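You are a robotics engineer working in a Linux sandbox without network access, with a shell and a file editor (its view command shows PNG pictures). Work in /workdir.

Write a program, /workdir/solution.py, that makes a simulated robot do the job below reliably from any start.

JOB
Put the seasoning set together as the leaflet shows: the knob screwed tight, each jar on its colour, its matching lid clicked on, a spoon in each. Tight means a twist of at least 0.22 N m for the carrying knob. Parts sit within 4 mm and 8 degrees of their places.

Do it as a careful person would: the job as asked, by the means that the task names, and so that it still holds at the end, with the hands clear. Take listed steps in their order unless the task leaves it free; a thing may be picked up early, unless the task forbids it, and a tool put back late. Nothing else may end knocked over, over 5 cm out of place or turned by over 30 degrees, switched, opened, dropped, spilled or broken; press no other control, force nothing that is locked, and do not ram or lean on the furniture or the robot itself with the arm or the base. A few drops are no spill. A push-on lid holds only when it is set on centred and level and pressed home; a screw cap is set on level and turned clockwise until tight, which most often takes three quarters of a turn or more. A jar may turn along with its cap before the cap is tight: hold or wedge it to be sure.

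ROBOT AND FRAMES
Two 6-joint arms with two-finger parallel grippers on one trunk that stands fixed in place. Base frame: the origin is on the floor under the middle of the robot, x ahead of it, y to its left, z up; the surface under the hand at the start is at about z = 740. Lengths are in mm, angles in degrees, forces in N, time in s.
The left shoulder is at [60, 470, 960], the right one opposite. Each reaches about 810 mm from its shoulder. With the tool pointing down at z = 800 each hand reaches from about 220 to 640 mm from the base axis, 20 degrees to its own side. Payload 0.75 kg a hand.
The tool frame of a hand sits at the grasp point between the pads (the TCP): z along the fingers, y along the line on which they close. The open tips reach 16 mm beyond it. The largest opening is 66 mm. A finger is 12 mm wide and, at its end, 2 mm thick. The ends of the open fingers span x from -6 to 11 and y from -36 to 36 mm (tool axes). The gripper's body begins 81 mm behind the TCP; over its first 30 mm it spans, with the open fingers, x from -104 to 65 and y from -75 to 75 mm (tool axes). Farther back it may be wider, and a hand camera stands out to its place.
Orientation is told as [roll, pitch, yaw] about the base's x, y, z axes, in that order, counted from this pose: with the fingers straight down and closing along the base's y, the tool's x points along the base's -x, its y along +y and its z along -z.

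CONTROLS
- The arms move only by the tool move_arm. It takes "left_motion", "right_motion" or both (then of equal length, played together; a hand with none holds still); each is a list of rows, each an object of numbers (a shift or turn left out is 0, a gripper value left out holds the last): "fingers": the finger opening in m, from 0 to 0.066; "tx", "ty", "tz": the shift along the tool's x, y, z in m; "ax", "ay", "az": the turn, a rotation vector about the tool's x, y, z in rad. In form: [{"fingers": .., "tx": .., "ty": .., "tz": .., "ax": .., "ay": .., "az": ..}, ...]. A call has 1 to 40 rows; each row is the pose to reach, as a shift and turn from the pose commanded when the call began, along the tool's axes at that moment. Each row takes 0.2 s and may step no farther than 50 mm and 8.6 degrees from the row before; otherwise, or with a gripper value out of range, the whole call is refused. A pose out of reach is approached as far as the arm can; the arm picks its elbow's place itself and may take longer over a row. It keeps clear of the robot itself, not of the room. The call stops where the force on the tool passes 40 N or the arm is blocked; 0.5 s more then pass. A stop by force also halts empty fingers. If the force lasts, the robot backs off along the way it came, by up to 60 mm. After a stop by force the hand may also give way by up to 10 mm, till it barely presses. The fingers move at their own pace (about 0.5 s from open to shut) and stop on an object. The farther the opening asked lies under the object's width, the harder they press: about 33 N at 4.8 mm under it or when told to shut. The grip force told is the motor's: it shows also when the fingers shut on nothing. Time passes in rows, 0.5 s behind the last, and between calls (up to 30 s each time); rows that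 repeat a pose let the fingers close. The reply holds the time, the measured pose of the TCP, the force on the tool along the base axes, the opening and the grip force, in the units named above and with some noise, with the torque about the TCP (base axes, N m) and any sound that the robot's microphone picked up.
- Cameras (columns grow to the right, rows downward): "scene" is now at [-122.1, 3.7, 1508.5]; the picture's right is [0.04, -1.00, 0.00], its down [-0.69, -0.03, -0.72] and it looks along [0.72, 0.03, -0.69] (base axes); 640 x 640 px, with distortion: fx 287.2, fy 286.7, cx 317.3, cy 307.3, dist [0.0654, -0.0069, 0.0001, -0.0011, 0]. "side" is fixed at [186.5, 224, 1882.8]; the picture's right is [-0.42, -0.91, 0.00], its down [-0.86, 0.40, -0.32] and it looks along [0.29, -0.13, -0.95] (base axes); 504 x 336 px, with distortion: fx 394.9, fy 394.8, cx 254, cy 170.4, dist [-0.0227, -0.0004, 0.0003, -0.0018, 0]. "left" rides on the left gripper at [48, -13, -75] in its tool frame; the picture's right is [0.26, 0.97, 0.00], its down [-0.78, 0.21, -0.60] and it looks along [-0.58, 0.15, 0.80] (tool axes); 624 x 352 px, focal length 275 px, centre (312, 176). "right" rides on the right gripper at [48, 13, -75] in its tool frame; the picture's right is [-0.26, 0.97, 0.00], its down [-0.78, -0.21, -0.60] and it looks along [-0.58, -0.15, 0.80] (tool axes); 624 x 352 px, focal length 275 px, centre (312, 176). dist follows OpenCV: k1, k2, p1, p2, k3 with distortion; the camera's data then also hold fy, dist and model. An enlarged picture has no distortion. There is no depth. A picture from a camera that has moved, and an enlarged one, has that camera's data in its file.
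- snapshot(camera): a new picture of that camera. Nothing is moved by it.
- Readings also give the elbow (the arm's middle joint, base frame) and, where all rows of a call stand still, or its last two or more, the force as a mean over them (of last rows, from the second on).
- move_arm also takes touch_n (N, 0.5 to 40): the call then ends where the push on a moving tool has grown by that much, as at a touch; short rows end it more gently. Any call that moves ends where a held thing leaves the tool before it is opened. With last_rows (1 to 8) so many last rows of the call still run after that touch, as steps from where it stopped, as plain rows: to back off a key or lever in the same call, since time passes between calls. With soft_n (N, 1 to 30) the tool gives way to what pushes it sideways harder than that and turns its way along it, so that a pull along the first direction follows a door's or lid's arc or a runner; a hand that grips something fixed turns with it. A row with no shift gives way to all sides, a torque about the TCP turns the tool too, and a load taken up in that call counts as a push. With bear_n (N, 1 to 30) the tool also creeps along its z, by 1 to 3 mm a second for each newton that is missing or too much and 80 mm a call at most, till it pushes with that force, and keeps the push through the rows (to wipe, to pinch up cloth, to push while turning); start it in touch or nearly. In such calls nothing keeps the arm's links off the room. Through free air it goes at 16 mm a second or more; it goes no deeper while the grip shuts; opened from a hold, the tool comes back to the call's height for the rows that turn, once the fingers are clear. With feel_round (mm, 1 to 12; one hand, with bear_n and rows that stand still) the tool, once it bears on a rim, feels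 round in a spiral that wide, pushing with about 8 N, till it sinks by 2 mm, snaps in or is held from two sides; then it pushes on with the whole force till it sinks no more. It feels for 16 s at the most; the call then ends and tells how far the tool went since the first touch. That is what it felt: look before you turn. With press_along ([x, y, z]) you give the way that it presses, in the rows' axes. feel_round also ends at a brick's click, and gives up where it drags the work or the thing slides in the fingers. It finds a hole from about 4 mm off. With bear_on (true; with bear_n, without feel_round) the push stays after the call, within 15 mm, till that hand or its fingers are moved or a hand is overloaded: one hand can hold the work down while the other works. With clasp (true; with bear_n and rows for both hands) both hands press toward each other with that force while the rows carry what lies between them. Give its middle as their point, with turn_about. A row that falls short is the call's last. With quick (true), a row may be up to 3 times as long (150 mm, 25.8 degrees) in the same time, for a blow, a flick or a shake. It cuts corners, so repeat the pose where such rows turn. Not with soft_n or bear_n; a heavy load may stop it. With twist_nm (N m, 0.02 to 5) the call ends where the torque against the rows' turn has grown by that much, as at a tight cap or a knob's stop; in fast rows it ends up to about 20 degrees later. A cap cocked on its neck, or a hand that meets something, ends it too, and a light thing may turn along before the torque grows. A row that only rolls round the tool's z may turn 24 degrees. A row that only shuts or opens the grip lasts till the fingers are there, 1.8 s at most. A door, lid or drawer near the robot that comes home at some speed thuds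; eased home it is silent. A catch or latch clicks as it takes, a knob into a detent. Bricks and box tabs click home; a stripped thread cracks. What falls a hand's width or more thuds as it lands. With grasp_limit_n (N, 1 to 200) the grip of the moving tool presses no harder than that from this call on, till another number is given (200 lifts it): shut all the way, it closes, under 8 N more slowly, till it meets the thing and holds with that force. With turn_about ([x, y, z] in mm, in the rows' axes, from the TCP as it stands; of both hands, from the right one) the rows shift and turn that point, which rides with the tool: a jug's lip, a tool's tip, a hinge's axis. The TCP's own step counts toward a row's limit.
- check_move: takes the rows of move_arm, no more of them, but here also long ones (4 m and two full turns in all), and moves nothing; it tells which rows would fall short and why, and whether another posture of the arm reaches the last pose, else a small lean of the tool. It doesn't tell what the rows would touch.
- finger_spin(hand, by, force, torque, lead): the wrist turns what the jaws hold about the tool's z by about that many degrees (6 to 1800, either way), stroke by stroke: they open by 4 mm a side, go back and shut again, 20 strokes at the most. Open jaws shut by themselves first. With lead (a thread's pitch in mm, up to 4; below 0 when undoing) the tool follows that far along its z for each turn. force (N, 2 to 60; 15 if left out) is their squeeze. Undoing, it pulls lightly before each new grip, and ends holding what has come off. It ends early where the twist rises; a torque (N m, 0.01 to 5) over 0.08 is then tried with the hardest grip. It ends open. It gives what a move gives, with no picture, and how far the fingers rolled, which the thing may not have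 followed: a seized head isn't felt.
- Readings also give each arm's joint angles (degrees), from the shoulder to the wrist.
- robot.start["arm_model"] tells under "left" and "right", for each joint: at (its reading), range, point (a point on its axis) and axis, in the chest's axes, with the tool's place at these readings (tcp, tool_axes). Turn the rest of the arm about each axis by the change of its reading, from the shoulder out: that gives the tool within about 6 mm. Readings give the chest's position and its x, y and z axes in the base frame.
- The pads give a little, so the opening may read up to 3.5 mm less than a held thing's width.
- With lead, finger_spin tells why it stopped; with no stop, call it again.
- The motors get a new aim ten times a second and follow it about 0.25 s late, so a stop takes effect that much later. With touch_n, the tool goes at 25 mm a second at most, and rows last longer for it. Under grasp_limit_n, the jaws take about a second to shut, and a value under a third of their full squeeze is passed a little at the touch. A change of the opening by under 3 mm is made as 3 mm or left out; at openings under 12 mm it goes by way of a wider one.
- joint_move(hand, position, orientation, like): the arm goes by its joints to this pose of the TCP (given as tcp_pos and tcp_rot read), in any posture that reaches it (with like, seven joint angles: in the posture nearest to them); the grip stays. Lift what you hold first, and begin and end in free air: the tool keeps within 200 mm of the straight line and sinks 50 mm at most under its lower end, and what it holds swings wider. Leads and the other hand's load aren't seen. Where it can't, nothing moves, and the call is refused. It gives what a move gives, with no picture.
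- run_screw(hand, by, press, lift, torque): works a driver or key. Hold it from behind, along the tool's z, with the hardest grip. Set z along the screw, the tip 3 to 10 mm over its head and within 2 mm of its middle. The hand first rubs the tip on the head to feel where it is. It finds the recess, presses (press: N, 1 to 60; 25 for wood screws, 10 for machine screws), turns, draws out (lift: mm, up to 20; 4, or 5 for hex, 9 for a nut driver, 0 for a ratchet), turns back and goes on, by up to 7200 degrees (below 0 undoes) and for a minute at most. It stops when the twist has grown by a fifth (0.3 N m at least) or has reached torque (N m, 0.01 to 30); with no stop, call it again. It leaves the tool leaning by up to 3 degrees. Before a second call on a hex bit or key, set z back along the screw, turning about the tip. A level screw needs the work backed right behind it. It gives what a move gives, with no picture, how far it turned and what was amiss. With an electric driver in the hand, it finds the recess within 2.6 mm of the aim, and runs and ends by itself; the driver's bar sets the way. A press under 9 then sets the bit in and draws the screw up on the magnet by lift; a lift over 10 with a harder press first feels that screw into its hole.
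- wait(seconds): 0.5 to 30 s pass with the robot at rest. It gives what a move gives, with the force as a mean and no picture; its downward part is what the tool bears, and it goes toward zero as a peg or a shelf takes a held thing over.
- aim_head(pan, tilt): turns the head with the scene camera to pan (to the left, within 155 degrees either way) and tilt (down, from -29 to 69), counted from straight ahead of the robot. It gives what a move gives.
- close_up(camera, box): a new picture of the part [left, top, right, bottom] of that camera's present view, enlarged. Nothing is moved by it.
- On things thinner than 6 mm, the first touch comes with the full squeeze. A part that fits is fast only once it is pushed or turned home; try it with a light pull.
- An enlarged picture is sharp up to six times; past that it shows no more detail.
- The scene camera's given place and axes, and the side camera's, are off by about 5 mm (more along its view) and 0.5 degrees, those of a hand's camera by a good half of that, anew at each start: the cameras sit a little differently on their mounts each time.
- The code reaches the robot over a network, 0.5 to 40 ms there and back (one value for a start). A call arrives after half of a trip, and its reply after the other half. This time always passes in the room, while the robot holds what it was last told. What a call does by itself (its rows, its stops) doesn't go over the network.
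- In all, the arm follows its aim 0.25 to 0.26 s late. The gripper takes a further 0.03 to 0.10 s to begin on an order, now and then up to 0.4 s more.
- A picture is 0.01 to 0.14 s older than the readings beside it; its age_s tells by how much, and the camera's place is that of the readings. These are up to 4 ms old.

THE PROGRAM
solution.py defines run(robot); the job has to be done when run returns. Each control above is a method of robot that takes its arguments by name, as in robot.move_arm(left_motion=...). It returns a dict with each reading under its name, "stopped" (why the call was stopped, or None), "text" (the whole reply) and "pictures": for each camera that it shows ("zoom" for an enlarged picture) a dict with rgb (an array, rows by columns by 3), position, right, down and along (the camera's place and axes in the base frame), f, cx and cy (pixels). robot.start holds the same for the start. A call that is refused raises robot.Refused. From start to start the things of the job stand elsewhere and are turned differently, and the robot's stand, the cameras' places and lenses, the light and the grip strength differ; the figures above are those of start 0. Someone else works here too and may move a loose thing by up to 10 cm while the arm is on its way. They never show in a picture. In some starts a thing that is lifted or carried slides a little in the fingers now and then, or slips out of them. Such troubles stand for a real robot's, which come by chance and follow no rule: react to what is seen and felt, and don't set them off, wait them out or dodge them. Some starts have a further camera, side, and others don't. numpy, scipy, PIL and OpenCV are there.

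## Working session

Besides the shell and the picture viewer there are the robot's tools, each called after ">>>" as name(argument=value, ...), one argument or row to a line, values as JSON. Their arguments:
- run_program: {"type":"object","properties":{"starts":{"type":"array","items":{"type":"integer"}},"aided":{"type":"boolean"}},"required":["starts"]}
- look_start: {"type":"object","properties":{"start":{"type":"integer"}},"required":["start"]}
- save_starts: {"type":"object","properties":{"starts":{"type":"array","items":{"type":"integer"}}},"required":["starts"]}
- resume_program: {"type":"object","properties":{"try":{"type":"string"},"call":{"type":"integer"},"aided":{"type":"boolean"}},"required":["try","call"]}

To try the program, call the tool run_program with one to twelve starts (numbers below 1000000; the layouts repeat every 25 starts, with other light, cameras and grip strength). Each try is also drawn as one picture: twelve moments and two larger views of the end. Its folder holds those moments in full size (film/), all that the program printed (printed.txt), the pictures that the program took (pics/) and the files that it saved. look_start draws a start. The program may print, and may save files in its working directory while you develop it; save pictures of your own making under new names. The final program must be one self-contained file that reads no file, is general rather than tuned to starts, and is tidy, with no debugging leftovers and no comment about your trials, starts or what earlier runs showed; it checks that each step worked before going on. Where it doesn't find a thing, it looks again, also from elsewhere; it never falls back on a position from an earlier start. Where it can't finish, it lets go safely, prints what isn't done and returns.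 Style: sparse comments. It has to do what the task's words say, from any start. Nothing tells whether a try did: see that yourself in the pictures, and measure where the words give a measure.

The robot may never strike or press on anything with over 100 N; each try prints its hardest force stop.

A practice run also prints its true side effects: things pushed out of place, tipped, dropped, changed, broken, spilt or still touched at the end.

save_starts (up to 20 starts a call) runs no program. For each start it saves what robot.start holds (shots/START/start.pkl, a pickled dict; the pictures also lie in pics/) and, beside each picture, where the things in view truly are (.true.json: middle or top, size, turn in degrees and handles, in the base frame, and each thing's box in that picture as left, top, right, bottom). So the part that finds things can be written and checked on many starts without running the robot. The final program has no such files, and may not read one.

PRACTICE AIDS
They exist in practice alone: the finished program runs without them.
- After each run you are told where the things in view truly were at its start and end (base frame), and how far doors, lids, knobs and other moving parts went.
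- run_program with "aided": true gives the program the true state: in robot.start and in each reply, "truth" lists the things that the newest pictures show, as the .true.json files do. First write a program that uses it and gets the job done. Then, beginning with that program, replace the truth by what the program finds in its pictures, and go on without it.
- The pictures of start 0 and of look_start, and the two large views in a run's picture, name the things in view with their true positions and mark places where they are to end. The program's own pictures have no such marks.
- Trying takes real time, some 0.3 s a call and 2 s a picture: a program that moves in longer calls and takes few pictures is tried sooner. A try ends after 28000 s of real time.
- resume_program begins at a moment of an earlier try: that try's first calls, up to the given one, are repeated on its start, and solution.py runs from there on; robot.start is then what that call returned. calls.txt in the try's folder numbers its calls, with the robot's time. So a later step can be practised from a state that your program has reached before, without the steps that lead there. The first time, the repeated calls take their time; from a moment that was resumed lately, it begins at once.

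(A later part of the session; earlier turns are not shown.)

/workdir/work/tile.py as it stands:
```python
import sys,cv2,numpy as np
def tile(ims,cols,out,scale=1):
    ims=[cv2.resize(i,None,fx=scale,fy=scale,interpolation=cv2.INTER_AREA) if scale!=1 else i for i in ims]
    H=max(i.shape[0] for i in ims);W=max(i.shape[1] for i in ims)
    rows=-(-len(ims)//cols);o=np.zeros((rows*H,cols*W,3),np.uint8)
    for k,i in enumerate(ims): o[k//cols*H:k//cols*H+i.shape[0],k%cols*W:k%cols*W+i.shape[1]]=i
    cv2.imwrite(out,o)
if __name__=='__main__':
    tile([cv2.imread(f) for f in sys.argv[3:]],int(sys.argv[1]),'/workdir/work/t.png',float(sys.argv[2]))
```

```bash
cd /workdir; cat work/mv.py; python3 work/mv.py 033_start30 232 336 | cut -c1-220
```

```text
import pickle,sys,numpy as np
np.set_printoptions(precision=2,suppress=True,linewidth=220,floatmode='fixed',sign=' ')
M=pickle.load(open(f'runs/{sys.argv[1]}/moves.pkl','rb'));a,b=map(int,sys.argv[2:4])
for m in M:
    if a<=m['n']<=b: print(m['n'],m['side'][0],f"{m['rows']:2d} t{m['t']:.1f}",'e',m['goal']-m['q'],''.join('-0+'[int(w)+1] for w in m['way']),'miss',m['miss'].round(1),'F',np.round(m['F']).astype(int),'w',m['w'])
232 r  1 t353.2 e [ 0.00 -0.01 -0.01 -0.00  0.01  0.10] 000000 miss [-0.00  0.00 -0.10] F [ 4  3  1] w 48.8
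233 r  7 t355.1 e [ 0.00  0.02 -0.25 -0.08  0.30 -0.21] 000000 miss [-0.30  0.00 -1.10] F [ 2  3  0] w 48.8
235 r  1 t356.1 e [ 0.09 -0.31 -0.55 -0.13  0.48 -0.01] +---+0 miss [-0.60 -1.20 -5.40] F [ 0  0 -5] w 48.8
236 r  1 t356.9 e [-0.00 -0.02  0.17 -0.01  0.48 -0.03] +----0 miss [ 1.60  1.90  0.70] F [ 7  7 -2] w 48.8
237 r  1 t358.4 e [ 0.12  0.05  0.14  0.18  0.38  0.04] +----0 miss [ 2.60  0.40  1.10] F [ 8  9  0] w 32.4
238 r  1 t359.1 e [ 0.12  0.05  0.15  0.18  0.37  0.04] +----0 miss [ 2.60  0.40  1.20] F [ 8  9  1] w 32.4
239 r  5 t360.6 e [ 0.10  0.08 -0.01  0.19  0.51 -0.08] +----0 miss [ 2.30  0.30  0.60] F [ 1  0  6] w 32.4
240 r 24 t365.9 e [ 0.10  0.04 -0.10  0.11  0.28  0.41] +----0 miss [ 1.20 -0.40 -0.20] F [-2 -4  1] w 32.4
241 r  1 t366.6 e [ 0.02  0.00 -0.00 -0.00  0.00  0.02] 000000 miss [ 0.10 -0.10  0.00] F [-2 -2  0] w 32.4
242 r  1 t367.6 e [ 0.00  0.04 -0.07 -0.08  0.22  0.03] 000000 miss [ 0.10  0.50 -0.00] F [ 3  4  0] w 48.5
243 r 16 t371.3 e [-0.01  0.01  0.03  0.15  0.20 -0.22] 000000 miss [ 0.90  0.30  0.20] F [ 6  6  1] w 48.5
245 r  1 t372.2 e [-0.15  0.05 -0.27  0.16  0.38 -0.15] --++-0 miss [-0.50  0.50 -0.90] F [ 10  11   0] w 48.5
246 r  1 t372.9 e [ 0.03  0.09 -0.43 -0.01  0.34  0.07] --+++0 miss [-0.40 -0.80 -1.40] F [ 5  7 -2] w 48.5
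247 r  1 t373.9 e [-0.04  0.17 -0.57  0.04  0.18 -0.31] --+++0 miss [-1.50 -1.40 -1.40] F [ 2  2 -2] w 32.4
248 r  1 t374.6 e [-0.03  0.19 -0.59  0.04  0.18 -0.31] --+++0 miss [-1.50 -1.50 -1.30] F [ 1  2  0] w 32.4
249 r  5 t376.1 e [-0.01  0.19 -0.66 -0.06  0.28 -0.15] --+++0 miss [-1.60 -1.40 -1.70] F [ 0  1  3] w 32.4
250 r 24 t385.2 e [ 0.54  0.15 -0.82  0.12 -0.41  0.13] --+++0 miss [ 0.00 -7.30 -2.80] F [ 2 -1  7] w 32.4
251 r  1 t385.9 e [-0.00  0.02 -0.04  0.04 -0.08 -0.01] 000000 miss [-0.20 -0.40  0.00] F [ 2  2  0] w 32.4
252 r  1 t386.9 e [ 0.00  0.03 -0.05  0.01  0.24  0.00] 000000 miss [ 0.50  0.40 -0.00] F [-1  0 -3] w 48.5
253 r 16 t390.6 e [ 0.00  0.06 -0.03  0.10  0.04 -0.40] 000000 miss [ 0.30 -0.20  0.40] F [-1 -1 -2] w 48.5
255 r  1 t391.5 e [ 0.07 -0.09  0.17  0.09 -0.11 -0.02] +-++-0 miss [ 0.90 -0.30  0.10] F [ 10  11   0] w 48.5
256 r  1 t392.2 e [-0.04  0.15 -0.43  0.09  0.25 -0.02] +-+++0 miss [-0.80 -0.80 -0.90] F [12 10 -1] w 48.5
257 r  1 t393.1 e [-0.01  0.23 -0.57 -0.07  0.15  0.05] +-+++0 miss [-1.70 -1.30 -0.90] F [ 3  3  0] w 32.4
258 r  1 t393.9 e [-0.02  0.24 -0.59 -0.07  0.16  0.05] +-+++0 miss [-1.80 -1.30 -0.90] F [ 2  2  0] w 32.4
259 r  5 t395.4 e [-0.01  0.22 -0.60 -0.10  0.09 -0.04] +-+++0 miss [-2.00 -1.50 -1.10] F [ 4  2  4] w 32.4
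260 r 24 t401.1 e [ 0.46  0.18 -0.78 -0.04 -0.66  0.70] +-+++0 miss [-1.40 -6.90 -2.30] F [  4   1  11] w 32.4
261 r  1 t401.8 e [-0.01  0.04 -0.05  0.04 -0.08 -0.02] 000000 miss [-0.30 -0.40  0.10] F [-3 -3  0] w 32.4
262 r  1 t402.8 e [-0.01  0.08 -0.12 -0.14  0.09 -0.06] 000000 miss [-0.50  0.20  0.10] F [ 4  5  0] w 48.5
263 r 16 t406.5 e [-0.02  0.14 -0.17  0.12  0.22 -0.46] 000000 miss [ 0.20 -0.10  0.30] F [ 2  1 -1] w 48.5
265 r  1 t407.4 e [ 0.03 -0.11  0.07 -0.04 -0.06 -0.12] +-+--0 miss [ 0.10 -0.00 -0.50] F [  9  10   0] w 48.5
266 r  1 t408.1 e [ 0.04  0.20 -0.52  0.01  0.42 -0.01] +-+-+0 miss [-0.40 -1.00 -1.00] F [ 10  10   0] w 48.5
267 r  1 t409.5 e [-0.14  0.25 -0.56  0.01  0.41  0.10] +-+-+0 miss [-1.70 -0.10 -0.80] F [ 9  9  0] w 32.2
268 r  1 t410.3 e [-0.15  0.26 -0.59  0.01  0.42  0.09] +-+-+0 miss [-1.80 -0.10 -0.80] F [ 8  9  0] w 32.2
269 r  5 t411.8 e [-0.15  0.24 -0.62  0.01  0.47  0.09] +-+-+0 miss [-1.80 -0.10 -1.10] F [ 5  4  4] w 32.2
270 r 24 t418.3 e [ 0.42  0.14 -0.75  0.20 -0.44  0.58] +-+-+0 miss [-0.60 -6.60 -2.50] F [ 2 -1  8] w 32.2
271 r  1 t419.0 e [-0.00 -0.01  0.00  0.04 -0.08 -0.01] 000000 miss [-0.10 -0.30 -0.10] F [-3 -3  0] w 32.2
272 r  1 t419.9 e [-0.05  0.05 -0.06 -0.08  0.20 -0.12] 000000 miss [-0.20  0.80  0.10] F [ 3  4  0] w 48.3
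273 r 16 t423.7 e [-0.03  0.06 -0.14  0.01  0.13 -0.65] 000000 miss [-0.30  0.00 -0.20] F [ 0 -1 -2] w 48.3
275 r  1 t424.6 e [-0.05  0.12 -0.29  0.12  0.24 -0.42] 0-++-0 miss [-0.40 -0.40 -0.40] F [11  9 -1] w 48.3
276 r  1 t425.3 e [-0.02  0.18 -0.39  0.02  0.31 -0.25] 0-++-0 miss [-0.60 -0.50 -0.40] F [ 5  7 -3] w 48.3
277 r  1 t426.3 e [-0.04  0.17 -0.34  0.12  0.24 -0.21] 0-++-0 miss [-0.50 -0.60 -0.30] F [ 5  6  0] w 32.4
278 r  1 t427.0 e [-0.04  0.18 -0.37  0.12  0.25 -0.20] 0-++-0 miss [-0.50 -0.70 -0.30] F [ 5  5  1] w 32.4
279 r  5 t428.5 e [ 0.03  0.32 -0.64 -0.02  0.64 -0.18] 0-++-0 miss [-0.40 -0.60 -0.60] F [  7   7  10] w 32.4
280 r 24 t433.8 e [ 0.57  0.24 -0.79  0.06  0.31  0.42] 0-++-0 miss [ 1.60 -5.40 -1.90] F [ 2  0  5] w 32.4
281 r  1 t434.6 e [-0.04  0.06 -0.08  0.10  0.06 -0.17] 000000 miss [-0.10 -0.10  0.10] F [ 1  2  0] w 32.4
282 r  1 t435.6 e [-0.02  0.09 -0.09 -0.08  0.19 -0.09] 000000 miss [-0.10  0.50  0.30] F [ 2  2 -1] w 48.3
283 r 16 t439.3 e [-0.04  0.12 -0.14  0.09  0.42 -0.33] 000000 miss [ 0.60  0.60  0.30] F [ 6  6  0] w 48.3
285 r  1 t440.2 e [-0.01 -0.06  0.01  0.01  0.15 -0.19] +-++-0 miss [ 0.30  0.40 -0.40] F [ 8  7 -1] w 48.3
286 r  1 t440.9 e [-0.02  0.19 -0.35 -0.13  0.18 -0.06] +-+++0 miss [-1.10 -0.30 -0.10] F [ 6  5 -2] w 48.3
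287 r  1 t442.4 e [-0.00  0.25 -0.42 -0.13  0.20 -0.04] +-+++0 miss [-1.20 -0.60 -0.00] F [ 8  9  0] w 32.4
288 r  1 t443.1 e [-0.00  0.25 -0.42 -0.13  0.20 -0.04] +-+++0 miss [-1.20 -0.60 -0.00] F [ 8  8  0] w 32.4
289 r  6 t444.8 e [-0.01  0.51 -0.92 -0.10  0.85 -0.13] +-+++0 miss [-1.20 -0.70 -0.40] F [ 0 -1 11] w 32.4
290 r 37 t455.9 e [ 0.68  0.18 -0.81  0.26 -0.06  0.60] +-+++0 miss [ 1.60 -7.50 -2.50] F [  9   3  14] w 32.4
291 r  1 t456.6 e [-0.00  0.04 -0.04  0.00  0.01 -0.20] 000000 miss [-0.10 -0.10  0.10] F [ 6  6  2] w 32.4
292 r  1 t457.6 e [-0.06  0.11 -0.52  0.16  0.59 -0.31] 000000 miss [-0.40 -0.40 -1.70] F [ 7  7 -1] w 48.3
293 r 16 t461.3 e [-0.07  0.06 -0.28 -0.03  0.00 -0.16] 000000 miss [-1.50 -0.50 -0.90] F [-4 -4 -3] w 48.3
295 r  1 t462.2 e [-0.11  0.14 -0.27  0.04  0.32 -0.10] 0-++-0 miss [-0.60  0.40 -0.20] F [ 9 10 -1] w 48.3
296 r  1 t462.9 e [ 0.08  0.18 -0.33  0.03  0.33  0.08] --++-0 miss [ 0.20 -0.80 -0.10] F [ 7  7 -1] w 48.3
297 r  1 t464.4 e [ 0.01  0.16 -0.25 -0.07  0.31  0.15] --++-0 miss [-0.10  0.00  0.10] F [ 6  7  1] w 32.4
298 r  1 t465.1 e [ 0.01  0.17 -0.24 -0.07  0.29  0.15] --++-0 miss [-0.10  0.00  0.20] F [ 5  6  1] w 32.4
299 r  6 t466.8 e [ 0.03  0.19 -0.36 -0.14  0.52 -0.10] --++-0 miss [-0.10  0.20 -0.20] F [ 2  1  9] w 32.4
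300 r 37 t475.2 e [ 0.00  0.00  0.00  0.00  0.00  0.00] --++-0 miss [ 0.00  0.00  0.00] F [ 4  4  2] w 32.2
301 r  1 t476.0 e [-0.01  0.01 -0.02 -0.01  0.00  0.20] 000000 miss [-0.10  0.00  0.00] F [-5 -5  0] w 32.2
302 r  1 t476.9 e [-0.02 -0.00  0.01  0.03 -0.11  1.37] 000000 miss [-0.30 -0.20  0.00] F [-5 -6  0] w 48.3
303 r  3 t478.1 e [-0.22 -1.31  0.19 -0.02 -0.12  1.43] +--0+0 miss [-1.20  1.40 -9.70] F [ 1  1 -6] w 48.3
305 r 21 t483.6 e [   0.06    0.47    0.40   -0.09   -0.58 -151.18] +++0-- miss [ 0.10 -0.20  5.90] F [ 4  4 -2] w 48.3
306 r 23 t488.7 e [-0.13  0.02  0.28  0.01 -0.30  0.21] +++0-- miss [-0.60  0.90  1.60] F [ 1  2  3] w 48.3
307 r  5 t490.2 e [-0.09  0.19 -0.11 -0.08  0.14  0.35] +++0-- miss [-0.60  0.70  1.00] F [ 1  1  4] w 48.3
308 r  2 t491.1 e [-0.09  0.20 -0.19 -0.08  0.20  0.35] +++0-- miss [-0.70  0.60  0.70] F [ 2  2  4] w 48.3
310 r  1 t492.1 e [-0.14  0.14 -0.03 -0.01 -0.02  0.19] --+0-- miss [-0.90  0.80  1.00] F [ 1  1 -3] w 48.3
311 r  1 t492.8 e [ 0.08  0.15 -0.18  0.02  0.22  0.20] -++0-- miss [ 0.50 -0.50  0.30] F [ 2  1  3] w 48.3
312 r  1 t494.2 e [ 0.03  0.07 -0.19 -0.08  0.34  0.19] -++0-- miss [ 0.20  0.20 -0.40] F [ 0  1  5] w 32.4
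313 r  1 t494.9 e [ 0.03  0.07 -0.19 -0.08  0.34  0.19] -++0-- miss [ 0.20  0.20 -0.40] F [-1  0  4] w 32.4
314 r  6 t497.2 e [-0.09 -1.16 -0.43  0.04  0.52  0.23] -++0-- miss [ -1.60  -0.80 -11.60] F [  4   4  11] w 29.2
315 r  3 t498.3 e [-0.07 -1.29 -0.42 -0.04  0.42  1.07] -++0-- miss [ -2.00  -1.00 -12.60] F [  5   6  12] w 29.2
316 r  3 t499.4 e [-0.13 -1.46 -0.47 -0.05  0.41  0.92] -++0-- miss [ -2.70  -1.00 -14.20] F [ 1  3  9] w 28.5
317 r  3 t500.5 e [-0.20 -1.50 -0.93 -0.06  0.79  0.46] -++0-- miss [ -4.00  -1.40 -16.70] F [  8   9  11] w 27.8
318 r  3 t501.6 e [-0.26 -1.60 -0.97  0.10  0.67  1.44] -++0-- miss [ -4.50  -2.00 -17.70] F [ 5  5  7] w 27.6
319 r  3 t502.8 e [-0.29 -1.64 -0.96  0.11  0.63  2.10] -++0-- miss [ -4.80  -1.90 -18.00] F [-1 -1  5] w 27.8
320 r  3 t503.9 e [-0.30 -1.66 -0.99  0.09  0.63  1.81] -++0-- miss [ -5.00  -2.00 -18.30] F [-2  1  5] w 27.8
321 r  3 t505.0 e [-0.28 -1.73 -1.04  0.06  0.55  1.54] -++0-- miss [ -5.40  -2.50 -19.10] F [ 4  4  9] w 27.6
322 r  3 t506.1 e [-0.29 -1.78 -1.09 -0.07  0.52  1.58] -++0-- miss [ -6.10  -2.40 -19.70] F [-2 -1  4] w 27.6
323 r  3 t507.7 e [-0.41 -1.79 -1.17 -0.06  0.64  1.36] -++0-- miss [ -6.80  -1.80 -20.20] F [ 2  4  6] w 27.1
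324 r  3 t508.9 e [-0.41 -1.87 -1.10 -0.03  0.43  1.35] -++0-- miss [ -7.00  -2.20 -20.50] F [ 2  4  5] w 26.9
325 r  3 t510.0 e [-0.36 -1.85 -1.18 -0.17  0.51  2.25] -++0-- miss [ -7.20  -2.20 -20.70] F [ 3  4  5] w 26.9
326 r  3 t511.1 e [-0.37 -1.84 -1.23 -0.09  0.61  2.42] -++0-- miss [ -7.00  -2.30 -20.90] F [ 2  4  6] w 26.9
327 r  3 t512.2 e [-0.27 -1.90 -1.22 -0.03  0.47  2.60] -++0-- miss [ -6.60  -3.40 -21.30] F [ 2  3  4] w 26.9
328 r  3 t513.3 e [-0.21 -1.93 -1.24 -0.04  0.43  2.46] -++0-- miss [ -6.50  -3.90 -21.60] F [-3 -1  3] w 26.9
329 r  3 t514.5 e [-0.19 -2.02 -1.20  0.05  0.31  2.05] -++0-- miss [ -6.40  -4.40 -22.10] F [-5 -5  3] w 26.9
330 r  3 t515.7 e [-0.11 -2.04 -1.31  0.07  0.46  1.82] -++0-- miss [ -6.00  -5.00 -22.80] F [ 3  3  7] w 26.9
331 r  3 t516.8 e [-0.04 -2.07 -1.31  0.12  0.28  1.69] -++0-- miss [ -5.90  -6.00 -23.00] F [ 3  4  4] w 26.7
332 r  3 t517.9 e [-0.03 -2.08 -1.33  0.11  0.41  1.59] -++0-- miss [ -5.70  -5.80 -23.20] F [ 3  4  3] w 26.5
333 r  3 t519.0 e [ 0.06 -2.11 -1.41  0.10  0.30  1.59] -++0-- miss [ -5.80  -6.90 -23.80] F [ 4  3  4] w 26.5
334 r  3 t520.1 e [ 0.09 -2.10 -1.48  0.10  0.43  1.92] -++0-- miss [ -5.60  -7.00 -24.10] F [ 1  0  4] w 26.2
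335 r  1 t520.9 e [ 0.00  0.00  0.00  0.00  0.00  0.00] 000000 miss [ 0.00  0.00  0.00] F [ 2  3  2] w 26.2
336 r  1 t521.8 e [ 0.00  0.00  0.00  0.00  0.00  0.00] 000000 miss [ 0.00  0.00  0.00] F [ 2  3  2] w 48.3
```

```bash
cd /workdir; for s in 26 27 34 37; do echo == $s; awk '/== long_spacer/,/== knob/' runs/033_start$s/log.txt | grep -E "stroke|true stand|FAILED|\] knob" | cut -c1-120; done
```

```text
== 26
   true stand [ 358. -122.   13.] est [ 358.5 -116.4]
[298] knob 0.69 0.85 0.83 0.71 [ -0.1   0.  145. ] -0.4
   true stand [ 356. -125.   10.] est [ 360.4 -118.3]
[304] stroke 7.5 0.04 159 12.5
[308] knob 0.75 0.83 0.83 0.79 [ -0.1   0.  143.9] -1.2
   true stand [ 354. -125.   11.] est [ 357.4 -121.7]
[314] stroke 6.4 0.04 159 10.4
[318] knob 0.8 0.86 0.83 0.81 [ -0.    0.  142.7] -1.2
   true stand [ 352. -125.   11.] est [ 355.  -121.8]
[324] stroke 5.2 0.01 160 11.4
[328] knob 0.78 0.86 0.83 0.83 [ -0.    0.1 141.6] -1.3
[334] stroke 4.1 0.1 160 11.7
[338] knob 0.82 0.86 0.84 0.78 [ -0.    0.1 140.6] -1.4
[344] stroke 3.1 -0.02 159 12.6
[348] knob 0.76 0.85 0.84 0.73 [ -0.    0.  139.5] -1.4
   true stand [ 347. -129.   12.] est [ 353.1 -121.5]
[354] stroke 2.0 0.06 159 12.7
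[358] knob 0.73 0.84 0.86 0.78 [  0.    0.  138.4] -1.6
[364] stroke 0.9 -0.16 116 13.0
[373] knob 0.75 0.85 0.86 0.82 [  0.1  -0.  137.4] -1.5
   true stand [ 345. -130.   14.] est [ 347.6 -126.1]
[385] stroke -0.1 0.48 -135 13.7
== 27
   true stand [ 371. -120.    8.] est [ 374.2 -121.1]
[276] knob 0.75 0.85 0.85 0.84 [ -0.1   0.2 145.3] -0.5
   true stand [ 372. -122.    6.] est [ 375.7 -122.2]
[282] stroke 7.8 0.02 160 7.5
[286] knob 0.75 0.83 0.85 0.78 [ -0.1   0.2 143.9] -0.7
   true stand [ 369. -122.    7.] est [ 376.1 -124.1]
[292] stroke 6.4 0.02 159 6.2
[296] knob 0.74 0.86 0.85 0.76 [ -0.1   0.3 142.8] -0.8
   true stand [ 369. -124.    6.] est [ 372.9 -124.6]
[302] stroke 5.3 0.04 159 6.8
   true stand [ 370. -126.    6.] est [ 373.6 -127.4]
[306] knob 0.74 0.84 0.85 0.77 [ -0.1   0.3 141.8] -0.7
[312] stroke 4.3 0.07 160 5.7
[316] knob 0.72 0.83 0.85 0.84 [ -0.1   0.2 140.8] -0.7
   true stand [ 371. -128.    5.] est [ 373.2 -127.4]
[322] stroke 3.3 0.04 159 5.9
[326] knob 0.79 0.85 0.89 0.72 [ -0.1   0.3 139.7] -0.6
[332] stroke 2.2 0.03 159 4.3
[336] knob 0.78 0.86 0.84 0.73 [ -0.1   0.3 138.8] -0.7
[342] stroke 1.3 -0.23 114 4.5
[351] knob 0.74 0.83 0.83 0.88 [ -0.1   0.3 137.7] -0.9
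[361] stroke 0.2 0.47 -143 4.7
== 34
** FAILED Mishap('the knob is not where it was')
   true stand [ 397. -106. -153.] est [397.4 -99. ]
[341] knob 0.11 0.22 0.71 0.84 [  0.1  -0.1 142.5] -0.5
   true stand [ 396. -109. -155.] est [395.4 -99.7]
[347] stroke 5.0 0.05 160 91.4
[351] knob 0.13 0.22 0.73 0.75 [  0.2  -0.2 142.8] -0.5
   true stand [ 394. -110. -154.] est [ 395.3 -102.6]
[357] stroke 5.3 0.05 160 90.2
[361] knob 0.09 0.26 0.76 0.79 [  0.2  -0.2 143.4] -0.1
   true stand [ 392. -110. -154.] est [ 392.6 -103.3]
[367] stroke 5.9 0.06 159 90.4
[371] knob 0.11 0.22 0.68 0.85 [  0.3  -0.2 142.5] -0.5
   true stand [ 390. -114. -155.] est [ 391.2 -103.8]
[377] stroke 5.0 0.05 160 91.8
[381] knob 0.1 0.23 0.75 0.76 [  0.4  -0.3 142.1] -2.3
   true stand [ 386. -115. -154.] est [ 389.8 -107.8]
[387] stroke 4.6 0.01 160 90.8
[391] knob 0.09 0.21 0.68 0.82 [  0.5  -0.4 139.8] -3.1
[397] stroke 2.3 -0.03 160 91.1
[418] knob 0.79 0.84 0.74 0.88 [  0.6  -0.4 138.1] 0.6
[424] stroke 0.6 -0.16 130 114.8
   true stand [ 385. -117. -153.] est [ 385.2 -109.4]
[433] knob 0.78 0.81 0.82 0.82 [  0.7  -0.3 137. ] 0.5
[442] stroke -0.5 0.51 -148 117.3
== 37
[370] knob 0.68 0.83 0.87 0.74 [ -0.2  -0.1 144.8] 0.1
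[376] stroke 7.3 0.13 159 71.5
[380] knob 0.7 0.85 0.82 0.83 [ -0.3  -0.1 143.8] 0.2
   true stand [ 375. -105. -111.] est [ 380.6 -100.2]
[386] stroke 6.3 0.09 159 71.8
[390] knob 0.7 0.82 0.84 0.83 [ -0.2  -0.1 142.6] 0.1
   true stand [ 374. -107. -113.] est [ 381.2 -104.1]
[396] stroke 5.1 0.1 160 69.3
[400] knob 0.69 0.82 0.89 0.83 [ -0.2  -0.1 141.4] -0.2
[406] stroke 3.9 0.09 160 68.2
[410] knob 0.69 0.85 0.86 0.88 [ -0.3  -0.1 140.4] -0.3
   true stand [ 372. -113. -116.] est [ 378.6 -106.9]
[416] stroke 2.9 0.07 160 68.2
[420] knob 0.68 0.86 0.85 0.79 [ -0.3   0.  139.3] -0.3
[426] stroke 1.8 0.09 159 65.2
[430] knob 0.7 0.83 0.87 0.66 [ -0.3   0.  138. ] -0.3
[436] stroke 0.5 -0.17 99 65.3
[445] knob 0.7 0.84 0.89 0.78 [ -0.3  -0.  137.2] -0.5
   true stand [ 372. -117. -117.] est [ 377.4 -113. ]
[462] stroke -0.3 0.48 -115 65.1
```

```bash
cd /workdir; python3 work/mv.py 033_start30 404 450 | cut -c1-200 | awk 'NR<28 || NR%4==0'; echo; python3 work/mv.py 033_start37 444 464 | cut -c1-200; echo;  python3 work/mv.py 033_start26 372 388 | cut -c1-200; sed -n 310,316p runs/033_start30/calls.txt | cut -c1-300
```

```text
404 r  6 t600.2 e [-0.00  0.22  0.05 -0.16  0.07  0.42] ++++-- miss [ 0.20  0.90  2.00] F [ 2  1  3] w 48.8
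405 r  2 t601.1 e [ 0.01  0.21  0.00 -0.17  0.12  0.43] ++++-- miss [ 0.20  0.80  1.70] F [ 1  2  4] w 48.8
407 r  1 t602.0 e [-0.11  0.25  0.02  0.12 -0.10 -0.02] -+++-- miss [-0.30  0.30  2.00] F [ 1  1  4] w 48.8
408 r  1 t602.7 e [-0.11  0.13 -0.01  0.15  0.13 -0.02] -+++-- miss [ 0.20  0.60  1.00] F [ 1  2  4] w 48.8
409 r  1 t603.6 e [ 0.06  0.14 -0.09  0.01  0.14  0.20] -+++-- miss [ 0.40 -0.30  0.60] F [ 0  0  6] w 32.2
410 r  1 t604.4 e [ 0.06  0.14 -0.09  0.01  0.14  0.20] -+++-- miss [ 0.40 -0.30  0.60] F [ 0  0  6] w 32.2
411 r  6 t606.1 e [ 0.06 -1.11 -0.34 -0.18  0.43  0.27] -+++-- miss [ -1.20  -1.00 -10.40] F [  6   6  13] w 29.2
412 r 37 t608.0 e [ 0.00  0.00  0.00  0.00  0.00  0.00] -+++-- miss [ 0.00  0.00  0.00] F [ 2  1 -1] w 27.6
413 r  1 t608.7 e [-0.01  0.01 -0.01  0.01 -0.01  0.49] 000000 miss [-0.10 -0.00  0.00] F [-2 -1 -1] w 27.6
414 r  1 t609.6 e [-0.01 -0.00  0.05  0.01 -0.06  0.49] 000000 miss [ 0.00  0.10  0.20] F [ 0 -2 -3] w 48.8
415 r  3 t610.8 e [ 0.01  0.36  0.06 -0.03  0.33  0.69] +--0+0 miss [ 1.10  1.00  3.10] F [ 1  0 -5] w 48.8
417 r  7 t613.5 e [ 0.06  0.15 -0.29  0.03  0.24  0.05] -++--- miss [-0.00 -0.80 -0.30] F [ 0  1  3] w 48.8
418 r  5 t615.0 e [ 0.10  0.40 -0.33  0.07  0.31  0.32] -++--- miss [ 0.40 -1.00  1.50] F [ 1  1  3] w 48.8
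419 r  2 t615.9 e [ 0.11  0.35 -0.30  0.04  0.22  0.34] -++--- miss [ 0.30 -1.10  1.30] F [ 1  2  4] w 48.8
421 r  1 t616.9 e [ 0.07  0.09  0.06  0.15  0.10  0.11] --+--- miss [ 1.20 -0.20  1.00] F [ 7  6  0] w 48.8
422 r  1 t617.6 e [ 0.07  0.08 -0.30  0.15  0.15  0.21] +++-+- miss [-0.10 -1.40 -0.80] F [ 3  1  2] w 48.8
423 r  1 t619.0 e [-0.07  0.06 -0.28  0.09 -0.03  0.09] +++-+- miss [-1.30 -0.80 -0.90] F [-6 -3  2] w 32.4
424 r  1 t619.7 e [-0.07  0.05 -0.28  0.09 -0.03  0.19] +++-+- miss [-1.30 -0.80 -0.90] F [-5 -3  1] w 32.4
425 r  6 t622.0 e [-0.22 -1.12 -0.69  0.18  0.15  0.61] +++-+- miss [ -4.00  -2.10 -12.10] F [  5   4  12] w 29.0
426 r  3 t623.1 e [-0.28 -1.22 -0.68  0.24  0.17  1.93] +++-+- miss [ -4.20  -1.90 -12.90] F [  2   2  10] w 29.0
427 r  3 t624.2 e [-0.31 -1.51 -0.67  0.11  0.03  1.65] +++-+- miss [ -5.20  -2.00 -15.10] F [ 1  1  7] w 28.3
428 r  3 t625.3 e [-0.47 -1.55 -0.77  0.21  0.07  1.45] +++-+- miss [ -6.20  -1.60 -15.90] F [ 4  4  8] w 28.3
429 r  3 t626.4 e [-0.53 -1.68 -0.76  0.13  0.05  1.03] +++-+- miss [ -6.80  -1.20 -16.80] F [ 2  2  7] w 27.8
430 r  3 t627.5 e [-0.62 -1.73 -0.78  0.10  0.06  1.45] +++-+- miss [ -7.50  -0.70 -17.30] F [ 3  3  7] w 27.6
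431 r  3 t628.7 e [-0.67 -1.72 -0.82  0.14 -0.05  1.98] +++-+- miss [ -8.10  -0.90 -17.40] F [ 4  3  7] w 27.6
432 r  3 t629.8 e [-0.60 -1.75 -0.86  0.00 -0.12  2.21] +++-+- miss [ -8.40  -1.30 -17.80] F [ 6  7  8] w 27.6
433 r  3 t630.9 e [-0.68 -1.78 -0.95  0.13  0.03  1.68] +++-+- miss [ -8.60  -1.20 -18.50] F [ 4  6  8] w 27.6
434 r  3 t632.0 e [-0.70 -1.78 -1.06  0.11  0.14  1.67] +++-+- miss [ -8.90  -1.20 -19.00] F [-1  2  5] w 27.6
438 r  3 t637.0 e [-0.67 -1.80 -1.29  0.08  0.17  2.23] +++-+- miss [ -9.70  -2.10 -20.20] F [ 4  5  3] w 26.9
442 r  3 t641.5 e [-0.43 -2.03 -1.25  0.06 -0.14  2.58] +++-+- miss [ -9.30  -4.20 -21.80] F [ 0  0  4] w 26.9
446 r  1 t645.6 e [ 0.00  0.00  0.00  0.00  0.00  0.00] 000000 miss [ 0.00  0.00  0.00] F [ 4  3  0] w 26.7

444 r  2 t716.2 e [-0.05  0.19 -0.01  0.05  0.09  0.25] +++0-- miss [ 0.20  0.50  1.50] F [ 1  1  3] w 48.4
446 r  1 t717.2 e [-0.12  0.09  0.02  0.04  0.16  0.15] -++0-- miss [-0.10  1.20  0.90] F [ 1  2  4] w 48.4
447 r  1 t717.9 e [-0.05  0.17 -0.24  0.06  0.03  0.12] -++0+- miss [-0.80 -0.60  0.20] F [ 0 -2  3] w 48.4
448 r  1 t718.8 e [-0.06  0.11 -0.17  0.04 -0.08  0.11] -++0+- miss [-1.00 -0.50  0.10] F [-4 -2  2] w 32.2
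449 r  1 t719.6 e [-0.02  0.13 -0.20 -0.06 -0.04  0.18] -++0+- miss [-1.00 -0.50  0.10] F [-3 -2  2] w 32.2
450 r  6 t721.3 e [-0.02  0.13 -0.19  0.04 -0.07  0.15] -++0+- miss [-0.80 -0.80  0.10] F [-2 -2 22] w 32.2
451 r  3 t722.6 e [ 0.04 -0.18 -0.10 -0.17 -0.22  1.07] -++0+- miss [-1.20 -0.90 -2.00] F [  2   3  21] w 32.2
452 r  3 t723.8 e [-0.04 -0.71 -0.37 -0.04  0.10  0.79] -++0+- miss [-1.90 -1.40 -7.70] F [  6   7  18] w 29.6
453 r  3 t724.9 e [-0.06 -0.85 -0.30 -0.10  0.03  2.20] -++0+- miss [-2.20 -1.20 -8.60] F [  4   5  14] w 29.4
454 r  3 t726.0 e [-0.12 -0.88 -0.35 -0.07  0.13  2.65] -++0+- miss [-2.40 -0.90 -9.10] F [  1   2  14] w 29.2
455 r  3 t727.2 e [-0.18 -0.95 -0.32  0.02  0.14  2.67] -++0+- miss [-2.50 -0.70 -9.40] F [  1   2  12] w 29.2
456 r  3 t728.3 e [-0.24 -1.05 -0.33  0.10  0.20  2.71] -++0+- miss [ -2.70  -0.50 -10.30] F [  7   8  14] w 29.1
457 r  3 t729.4 e [-0.30 -1.07 -0.40  0.05  0.28  2.58] -++0+- miss [ -3.20  -0.20 -10.90] F [  6   7  14] w 29.1
458 r  3 t730.6 e [-0.32 -1.08 -0.63  0.03  0.45  1.99] -++0+- miss [ -3.80  -0.50 -12.10] F [  3   5  11] w 29.1
459 r  3 t731.7 e [-0.37 -1.29 -0.47 -0.03  0.27  1.28] -++0+- miss [ -4.30  -0.10 -13.00] F [ 2  2  9] w 28.7
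460 r  3 t732.8 e [-0.25 -1.45 -0.44 -0.21  0.12  1.77] -++0+- miss [ -4.40  -0.80 -14.20] F [  4   6  10] w 27.9
461 r  3 t733.9 e [-0.21 -1.50 -0.47 -0.11  0.01  2.30] -++0+- miss [ -4.30  -1.70 -14.70] F [  5   6  10] w 27.8
462 r  3 t735.1 e [-0.28 -1.49 -0.54  0.05  0.12  2.99] -++0+- miss [ -4.30  -1.60 -15.00] F [  7   7  12] w 27.9
463 r  1 t735.8 e [-0.03 -0.00 -0.01 -0.02  0.03 -0.22] 000000 miss [-0.20  0.20 -0.10] F [ 0  1  0] w 27.9
464 r  1 t736.7 e [-0.01 -0.00 -0.02 -0.02  0.03 -0.20] 000000 miss [-0.10  0.10 -0.10] F [ 1  2  0] w 48.9

372 r  2 t643.3 e [ 0.21  0.10  0.05 -0.07 -0.08  0.17] -++0-- miss [ 1.20 -0.90  1.00] F [ 0  1  3] w 48.2
374 r  1 t644.2 e [ 0.20 -0.19  0.33  0.01 -0.18  0.39] +-+0-- miss [ 1.80 -0.30  0.10] F [ 8  9 -1] w 48.2
375 r  1 t645.0 e [ 0.07 -0.15  0.24  0.02 -0.37  0.17] +-+0+- miss [ 0.40 -0.50  0.00] F [ 6  7 -3] w 48.2
376 r  1 t645.9 e [-0.02 -0.07  0.05 -0.07 -0.22  0.41] +-+0+- miss [-0.60 -0.20 -0.30] F [  9  10   0] w 32.4
377 r  1 t646.6 e [-0.03 -0.05  0.03 -0.07 -0.20  0.50] +-+0+- miss [-0.70 -0.20 -0.30] F [  9  10   0] w 32.4
378 r  6 t648.4 e [-0.13  0.17 -0.35  0.09  0.32  0.41] +-+0+- miss [-0.90 -0.00 -0.40] F [  9  10  15] w 32.4
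379 r  3 t649.5 e [-0.13  0.17 -0.33  0.09  0.30  2.41] +-+0+- miss [-0.90  0.00 -0.30] F [  6   4  11] w 32.4
380 r  3 t650.6 e [-0.19  0.18 -0.37  0.20  0.28  2.71] +-+0+- miss [-1.10 -0.10 -0.40] F [  5   4  10] w 32.4
381 r  3 t651.8 e [-0.14  0.15 -0.27  0.08  0.17  3.00] +-+0+- miss [-1.10  0.00 -0.20] F [  4   3  13] w 32.4
382 r  3 t652.9 e [-0.16  0.18 -0.37  0.03  0.10  2.49] +-+0+- miss [-1.80 -0.40 -0.40] F [  4   2  13] w 32.4
383 r  3 t654.0 e [-0.26  0.22 -0.52  0.05  0.16  2.08] +-+0+- miss [-2.80 -0.40 -0.80] F [  4   5  13] w 32.4
384 r  3 t655.2 e [-0.38  0.20 -0.53  0.18  0.11  2.61] +-+0+- miss [-3.30 -0.30 -1.00] F [  7   8  13] w 32.0
385 r  3 t656.3 e [-0.46  0.23 -0.58  0.24  0.10  3.20] +-+0+- miss [-3.80 -0.20 -1.00] F [  2   3  13] w 32.0
386 r  1 t657.0 e [-0.03 -0.03  0.02 -0.00 -0.00 -0.12] 000000 miss [-0.10  0.20 -0.10] F [-1 -1  0] w 32.0
387 r  1 t658.0 e [-0.06  0.01 -0.04 -0.00  0.02 -0.06] 000000 miss [-0.40  0.20 -0.10] F [ 2  3  0] w 48.2
388 r  4 t659.3 e [-0.02 -0.05 -0.37 -0.03  0.08  0.31] 0--0+0 miss [-1.20 -1.10 -2.20] F [ 1  1 -6] w 48.2
310 492.1 s move_arm
311 492.8 s move_arm
312 494.2 s move_arm
313 494.9 s move_arm
314 497.2 s move_arm
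315 498.3 s move_arm
316 499.4 s move_arm
```

```bash
cd /workdir; ls runs/033_start30/ | grep -E "^n0(2[89]|3[01])"; python3 work/tile.py 2 0.9 runs/033_start30/n0294_*.jpg runs/033_start30/n0309_*.jpg runs/033_start30/n0420_*.jpg runs/033_start30/n0449_*.jpg
```

```text
n0284_0.jpg
n0294_1.jpg
n0309_2.jpg
```

View /workdir/work/t.png

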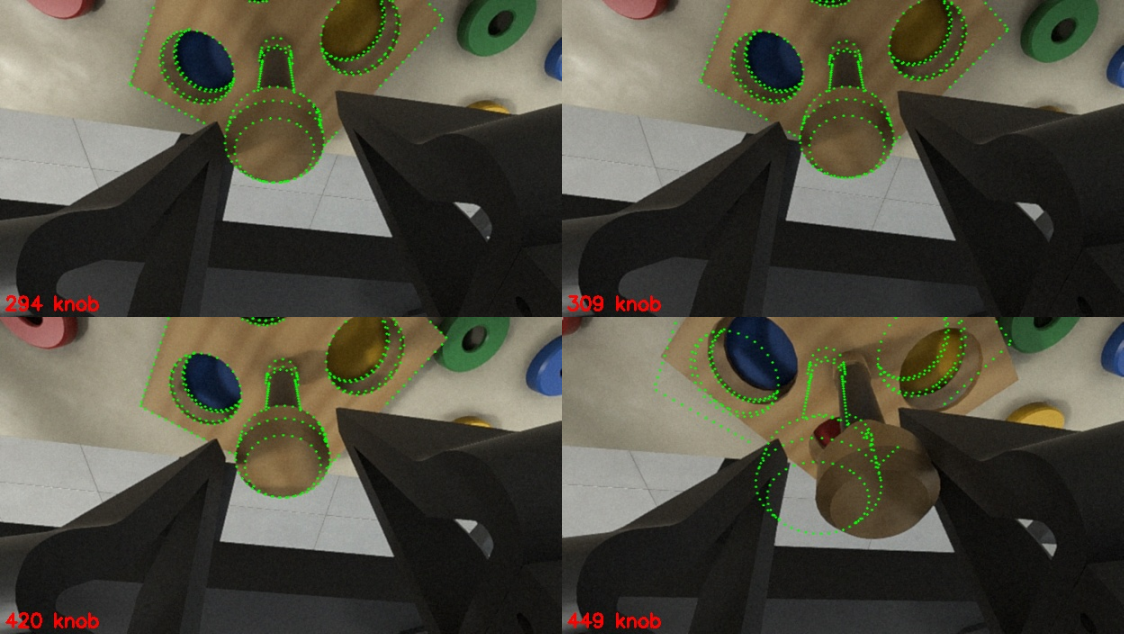

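```bash
cd /workdir; ls runs/033_start25/ | grep -E "^n0(12|17|19|20)"; python3 work/tile.py 2 1.0 runs/033_start25/n0121_*.jpg runs/033_start25/n0177_*.jpg runs/033_start25/n0203_*.jpg
```

```text
n0121_2.jpg
n0173_7.jpg
n0177_8.jpg
n0177_9.jpg
n0190_1.jpg
n0190_2.jpg
n0203_4.jpg
n0203_5.jpg
```

View /workdir/work/t.png

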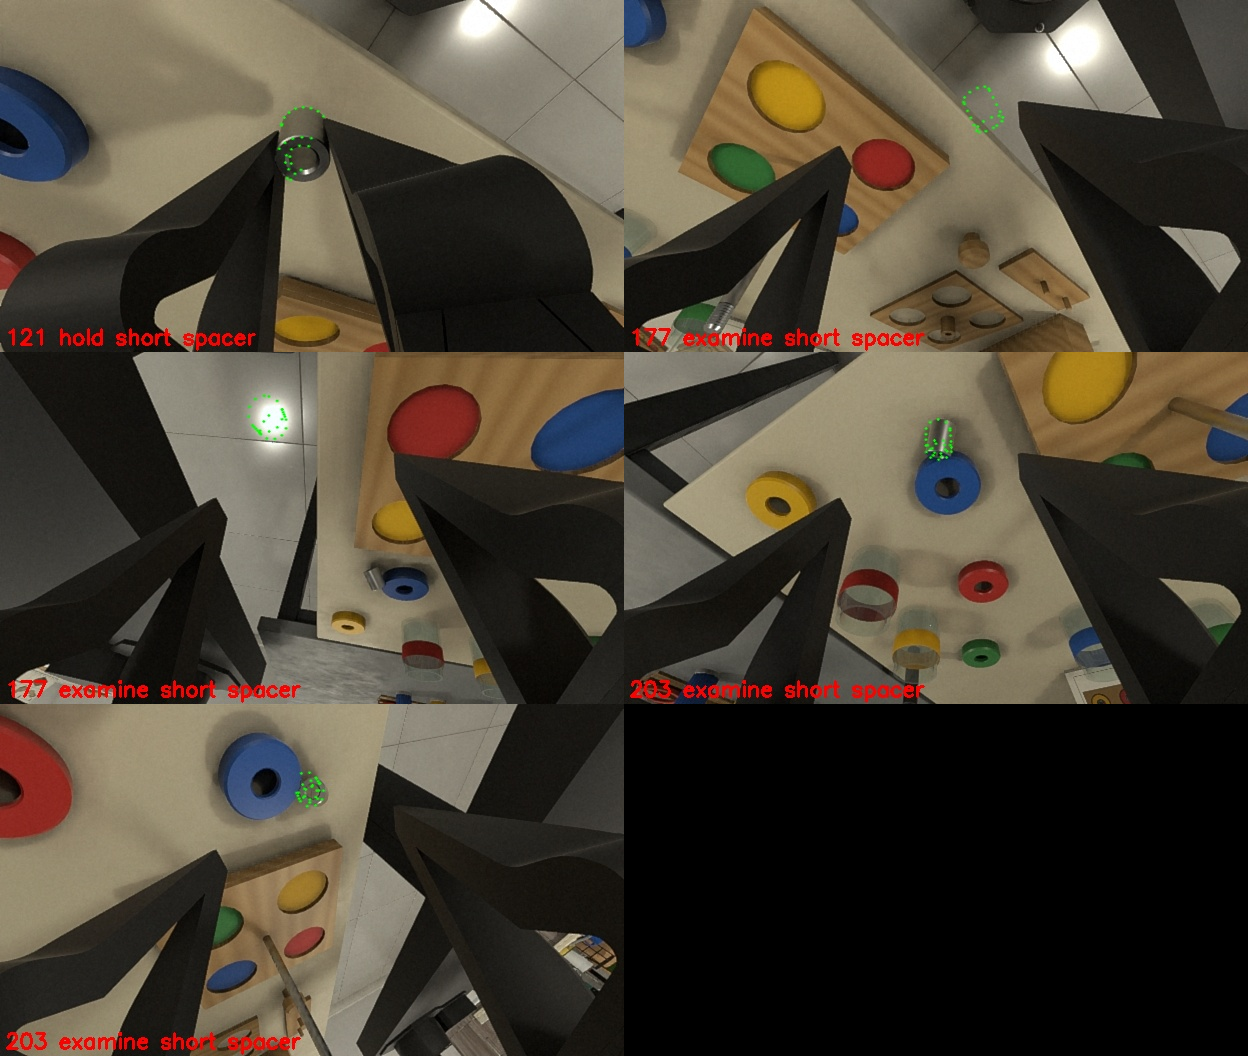

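```bash
cd /workdir; for f in runs/*/log.txt; do grep -B3 "STOP.*left the tool" $f | head -4 | grep -E "gripped|hold|STOP" | cut -c1-70 | tr '\n' '|' | sed "s#^#$(basename $(dirname $f)) #"; grep -q "left the tool" $f && echo; done; ls runs/033_start25/pics | tail -5; python3 - <<'E'
import json,glob
f=sorted(glob.glob('/workdir/runs/033_start25/pics/*true*'))
print(len(f))
E
```

```text
029_start0 [380] gripped yellow jar 51.1 [ 0.1 -0.5 -0.2]|[382] hold yellow jar 0.75 [-0.2 -0.6  0.6 -0.2  0.2 -0. ]|[383] STOP stopped in row 5 (right hand): the held thing left the tool|
029_start1 [103] gripped yellow jar 51.0 [ 0.2 -0.3  0.3]|[105] hold yellow jar 0.67 [ 0.2  0.1  0.7  0.1  0.1 -0. ]|[106] STOP stopped in row 5 (right hand): the held thing left the tool|
030_start9 [60] gripped knob 32.3 [-0.5  1.4 -0.4]|[62] hold knob 0.8 [-0.1  1.2  1.1  1.2  0.4  0. ]|[63] STOP stopped in row 8 (left hand): the held thing left the tool; |
033_start25 [119] gripped short spacer 16.5 [0.3 1.3 1.4]|[121] hold short spacer 0.79 [ 0.5  0.3  1.5 -0.9  0.9  0. ]|[122] STOP stopped in row 8 (right hand): the held thing left the tool|
033_start30 [455] STOP stopped in row 5 (right hand): the held thing left the tool|
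033_start37 [475] gripped red jar 51.0 [ 1.5 -0.2  0.3]|[477] hold red jar 0.68 [ 0.  -0.   1.   0.1  0.2 -0. ]|[478] STOP stopped in row 5 (right hand): the held thing left the tool|
281_zoom.png
283_left.json
283_left.png
285_left.json
285_left.png
0
```

```bash
cd /workdir; ls runs | tr '\n' ' '; cat work/fall2.py | head -50; cat work/e13.py
```

```text
002_start0 004_start0 005_start0 006_start0 007_start0 008_start0 008_start5 009_start0 010_start0 011_start0 012_start0 013_start0 014_start0 015_start0 016_start0 017_start0 018_start0 018_start1 018_start2 018_start3 018_start4 018_start5 019_start10 019_start11 019_start12 019_start13 019_start14 019_start6 019_start7 019_start8 019_start9 020_start6 021_start6 022_start0 022_start1 022_start4 023_start0 023_start1 023_start4 024_start0 025_start0 026_start0 027_start0 028_start0 029_start0 029_start1 029_start4 029_start7 030_start0 030_start1 030_start4 030_start5 030_start7 030_start9 031_start25 031_start26 031_start27 031_start28 031_start29 031_start30 031_start31 031_start32 031_start33 031_start34 031_start35 031_start37 032_start25 032_start26 032_start28 032_start29 032_start34 033_start25 033_start26 033_start27 033_start30 033_start34 033_start37 exec(open('/workdir/work/fall.py').read())
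ims=[];seen=set()
for f in sorted(glob.glob('/workdir/runs/030_*/search*.pkl')):
    thing,others,views,area,tr=case(f)
    if not tr or len(views)!=2 or (len(sys.argv)>1 and thing.kind not in sys.argv[1]): continue
    c=np.array(tr['centre'],float);p=np.r_[area.mean(0),TABLE]
    if norm(c[:2]-p[:2])>45 or c[2]<700: tag='FALSE'
    else: tag=''
    thing.T=flat(*p[:2]);t0=time.time();sc=settle(views,thing,others)
    print(f[23],f[-8:-4],thing.name,tag,round(sc,2),'d',(thing.middle-c).round(),'tilt',round(angle_between(thing.axis,UP)),tr.get('tilt'),f'{time.time()-t0:.0f}s',flush=True)
    for v in views: ims.append(patch(v,thing.middle,[thing],size=45,out=150))
sheet(ims,10)
def knob_trials(job):
    global SIDES
    until(job,'guard'); SIDES=SIDES+(9 if job.L%2 else -12); until(job,'long spacer'); SIDES=np.arange(0,360,90); until(job,'knob')
    print('skew',job.skew(),true_of(job,'guard'),true_of(job,'base'))
    job.square_guard(); print('skew',job.skew(),true_of(job,'guard'),true_of(job,'base'))
    arm=job.right; knob=job.parts['knob']
    def enter(self,arm,place,depth):
        thing, entry = arm.held, LEVELS[arm.held.kind][1]
        self.travel(arm, shifted(place.world, (entry + 24) * UP) @ inv(thing.T))
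        self.check_hold(arm)
        watched = self.watch(arm.other, apply(place.world, (entry - 20) * UP))
        for a in (self.aside,(0,0),(-1,0),(0,0)):
            aside = rot(2, arm.q[0]) @ (*a, 0)
            self.measure(arm, place, watched)
            for height in (15, 9, 4):
                miss = self.lower(arm, place, entry + height, 3, aside)
                arm.trim(thing.T[:3, 3], 0.8 if height > 10 else 0.6)
                if height == 9: self.measure(arm, place, watched)
            loc=lambda m:(rot(2,-arm.q[0])@m).round(1)
            m0=loc(miss); m1 = loc(self.lower(arm, place, entry - 3, 1.2, aside)); m2=loc(self.lower(arm, place, entry - 8, 1.2, aside))
            tw=Frame(place.T@flat(0,0,40,0),place.parent)
            arm.follow(arm.ik(shifted(place.world@flat(0,0,40*eased(7),0),(entry-8)*UP+aside)@inv(thing.T)))
            m3=loc(arm.miss(thing.T[:3,3]))
            self.measure(arm,place,watched)
            seen=to_twist(inv(place.world)@thing.world)
            print(a,m0,m1,m2,m3,'seen',(rot(2,-arm.q[0])@(thing.pos-place.pos)-entry*UP).round(1),round(angle_between(thing.axis,UP),1),true_of(job,'knob')[0][2::2])
            if m3[2]<4.5: return
            self.lower(arm, tw, entry + 24, 12)
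        raise Mishap('not in')
    Job.enter=enter
    for job.aside in [(0,0),(1.2,0),(-1.2,0),(0,1.2),(0,-1.2),(0,0),(2.4,0),(-2.4,0),(0,2.4),(0,-2.4)]:
        try:
            job.bring(knob, job.stand, [arm], (0,), depth=3)
            job.release(arm, job.stand); knob.T=flat(0,0,0,145)
            arm.move(shifted(arm.fk(arm.goal),40*UP),15); knob.attach(None)
        except Mishap as m:
            print('mishap',m); job.recover()
def drops(job):
    until(job,'moving the stand')
    rng=np.random.default_rng(job.L)
    _search=search;k=[0]
    def search_(views,thing,others,area=AREA):
        if thing.strayed or area is not AREA:
            k[0]+=1
            if thing is job.victim: pickle.dump(dict(name=thing.name,area=area,truth=job.robot.truth,others=[(o.kind,o.colour,o.world) for o in others],views=[dict(rgb=v.rgb,f=v.f,c=v.centre,cam=v.camera.world,blockers=[(('F',[s for s in FINGERS if FINGERS[s] is b.shape] or [0]),b.world) for b in v.blockers]) for v in views]),open(f'search{job.robot.n:04d}.pkl','wb'))
        return _search(views,thing,others,area)
    globals()['search']=search_
    cs=list(COLOURS);rng.shuffle(cs)
    todo=[(cs[0]+' jar',90),(cs[1]+' lid',180),('knob',90),(cs[2]+' jar',180),('knob',180),('long spacer',90),(cs[3]+' lid',90),('short spacer',90)]
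    for name,tilt in todo[job.L%2*2:]+todo[:job.L%2*2]:
        thing=job.victim=job.parts[name]
        try:
            job.make_sure_of(thing)
            plan=job.plan(thing,None,job.arms,{thing.kind:(46,49,52) if thing.kind!='knob' or tilt==180 else (0,20)}) or job.plan(thing,None,job.arms,{thing.kind:TILTS})
            if not plan or not job.pick(thing,plan): print('skip',name);continue
            arm=plan.arm
            room=job.room([thing])*(arm.radial(GRID)<600)*(GRID[...,0]>300)*(GRID[...,0]<560)*(np.abs(GRID[...,1])<400)
            spot=GRID.reshape(-1,3)[np.argmax(np.minimum(room,80)+5*rng.random(CELLS))]
            R=Rotation.random(6000,random_state=1).as_matrix()
            relief=job.relief();best=None
            for h in (60,80,100,120,150,180,220):
                T=pose(spot+h*UP,R)@pose(-thing.shape.middle)@inv(thing.T)
                c=np.abs(np.arccos(R[:,2,2])/DEG-tilt)+1000*~arm.reaches(T)
                T=T[np.argsort(c)[:30]];c=np.sort(c)[:30]+1000*~relief.open(arm.outline(T,WIDE))+h/8
                if best is None or c.min()<best[0]: best=c.min(),T[np.argmin(c)],h
            job.travel(arm,best[1]);arm.grip(WIDE);arm.held=None;arm.load=0;job.lose(thing);job.robot.wait(seconds=2)
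            job.park(*job.arms)
            print('DROP',name,tilt,'h',best[2],'at',spot[:2],'true',true_of(job,name),end=' ')
            log('DROP',name,true_of(job,name))
            for tries in range(3):
                job.failures=tries
                try:
                    if tries: job.recover()
                    job.make_sure_of(thing);print('est',thing.middle.round(),thing.axis.round(1),end=' ')
                    if not thing.upright: job.relocate(thing,job.right)
                    job.park(*job.arms);print('->',true_of(job,name));break
                except Mishap as m: print('mishap',job.robot.n,m)
            else: job.recover()
        except Mishap as m:
            print('mishap0',job.robot.n,m); job.recover()
def experiment(robot):
    job=Job(Counted(robot));job.L=layout(robot);job.victim=None
    (knob_trials if job.L in(1,4) else drops)(job);print(f'real {time.time()-T0:.0f}')
```

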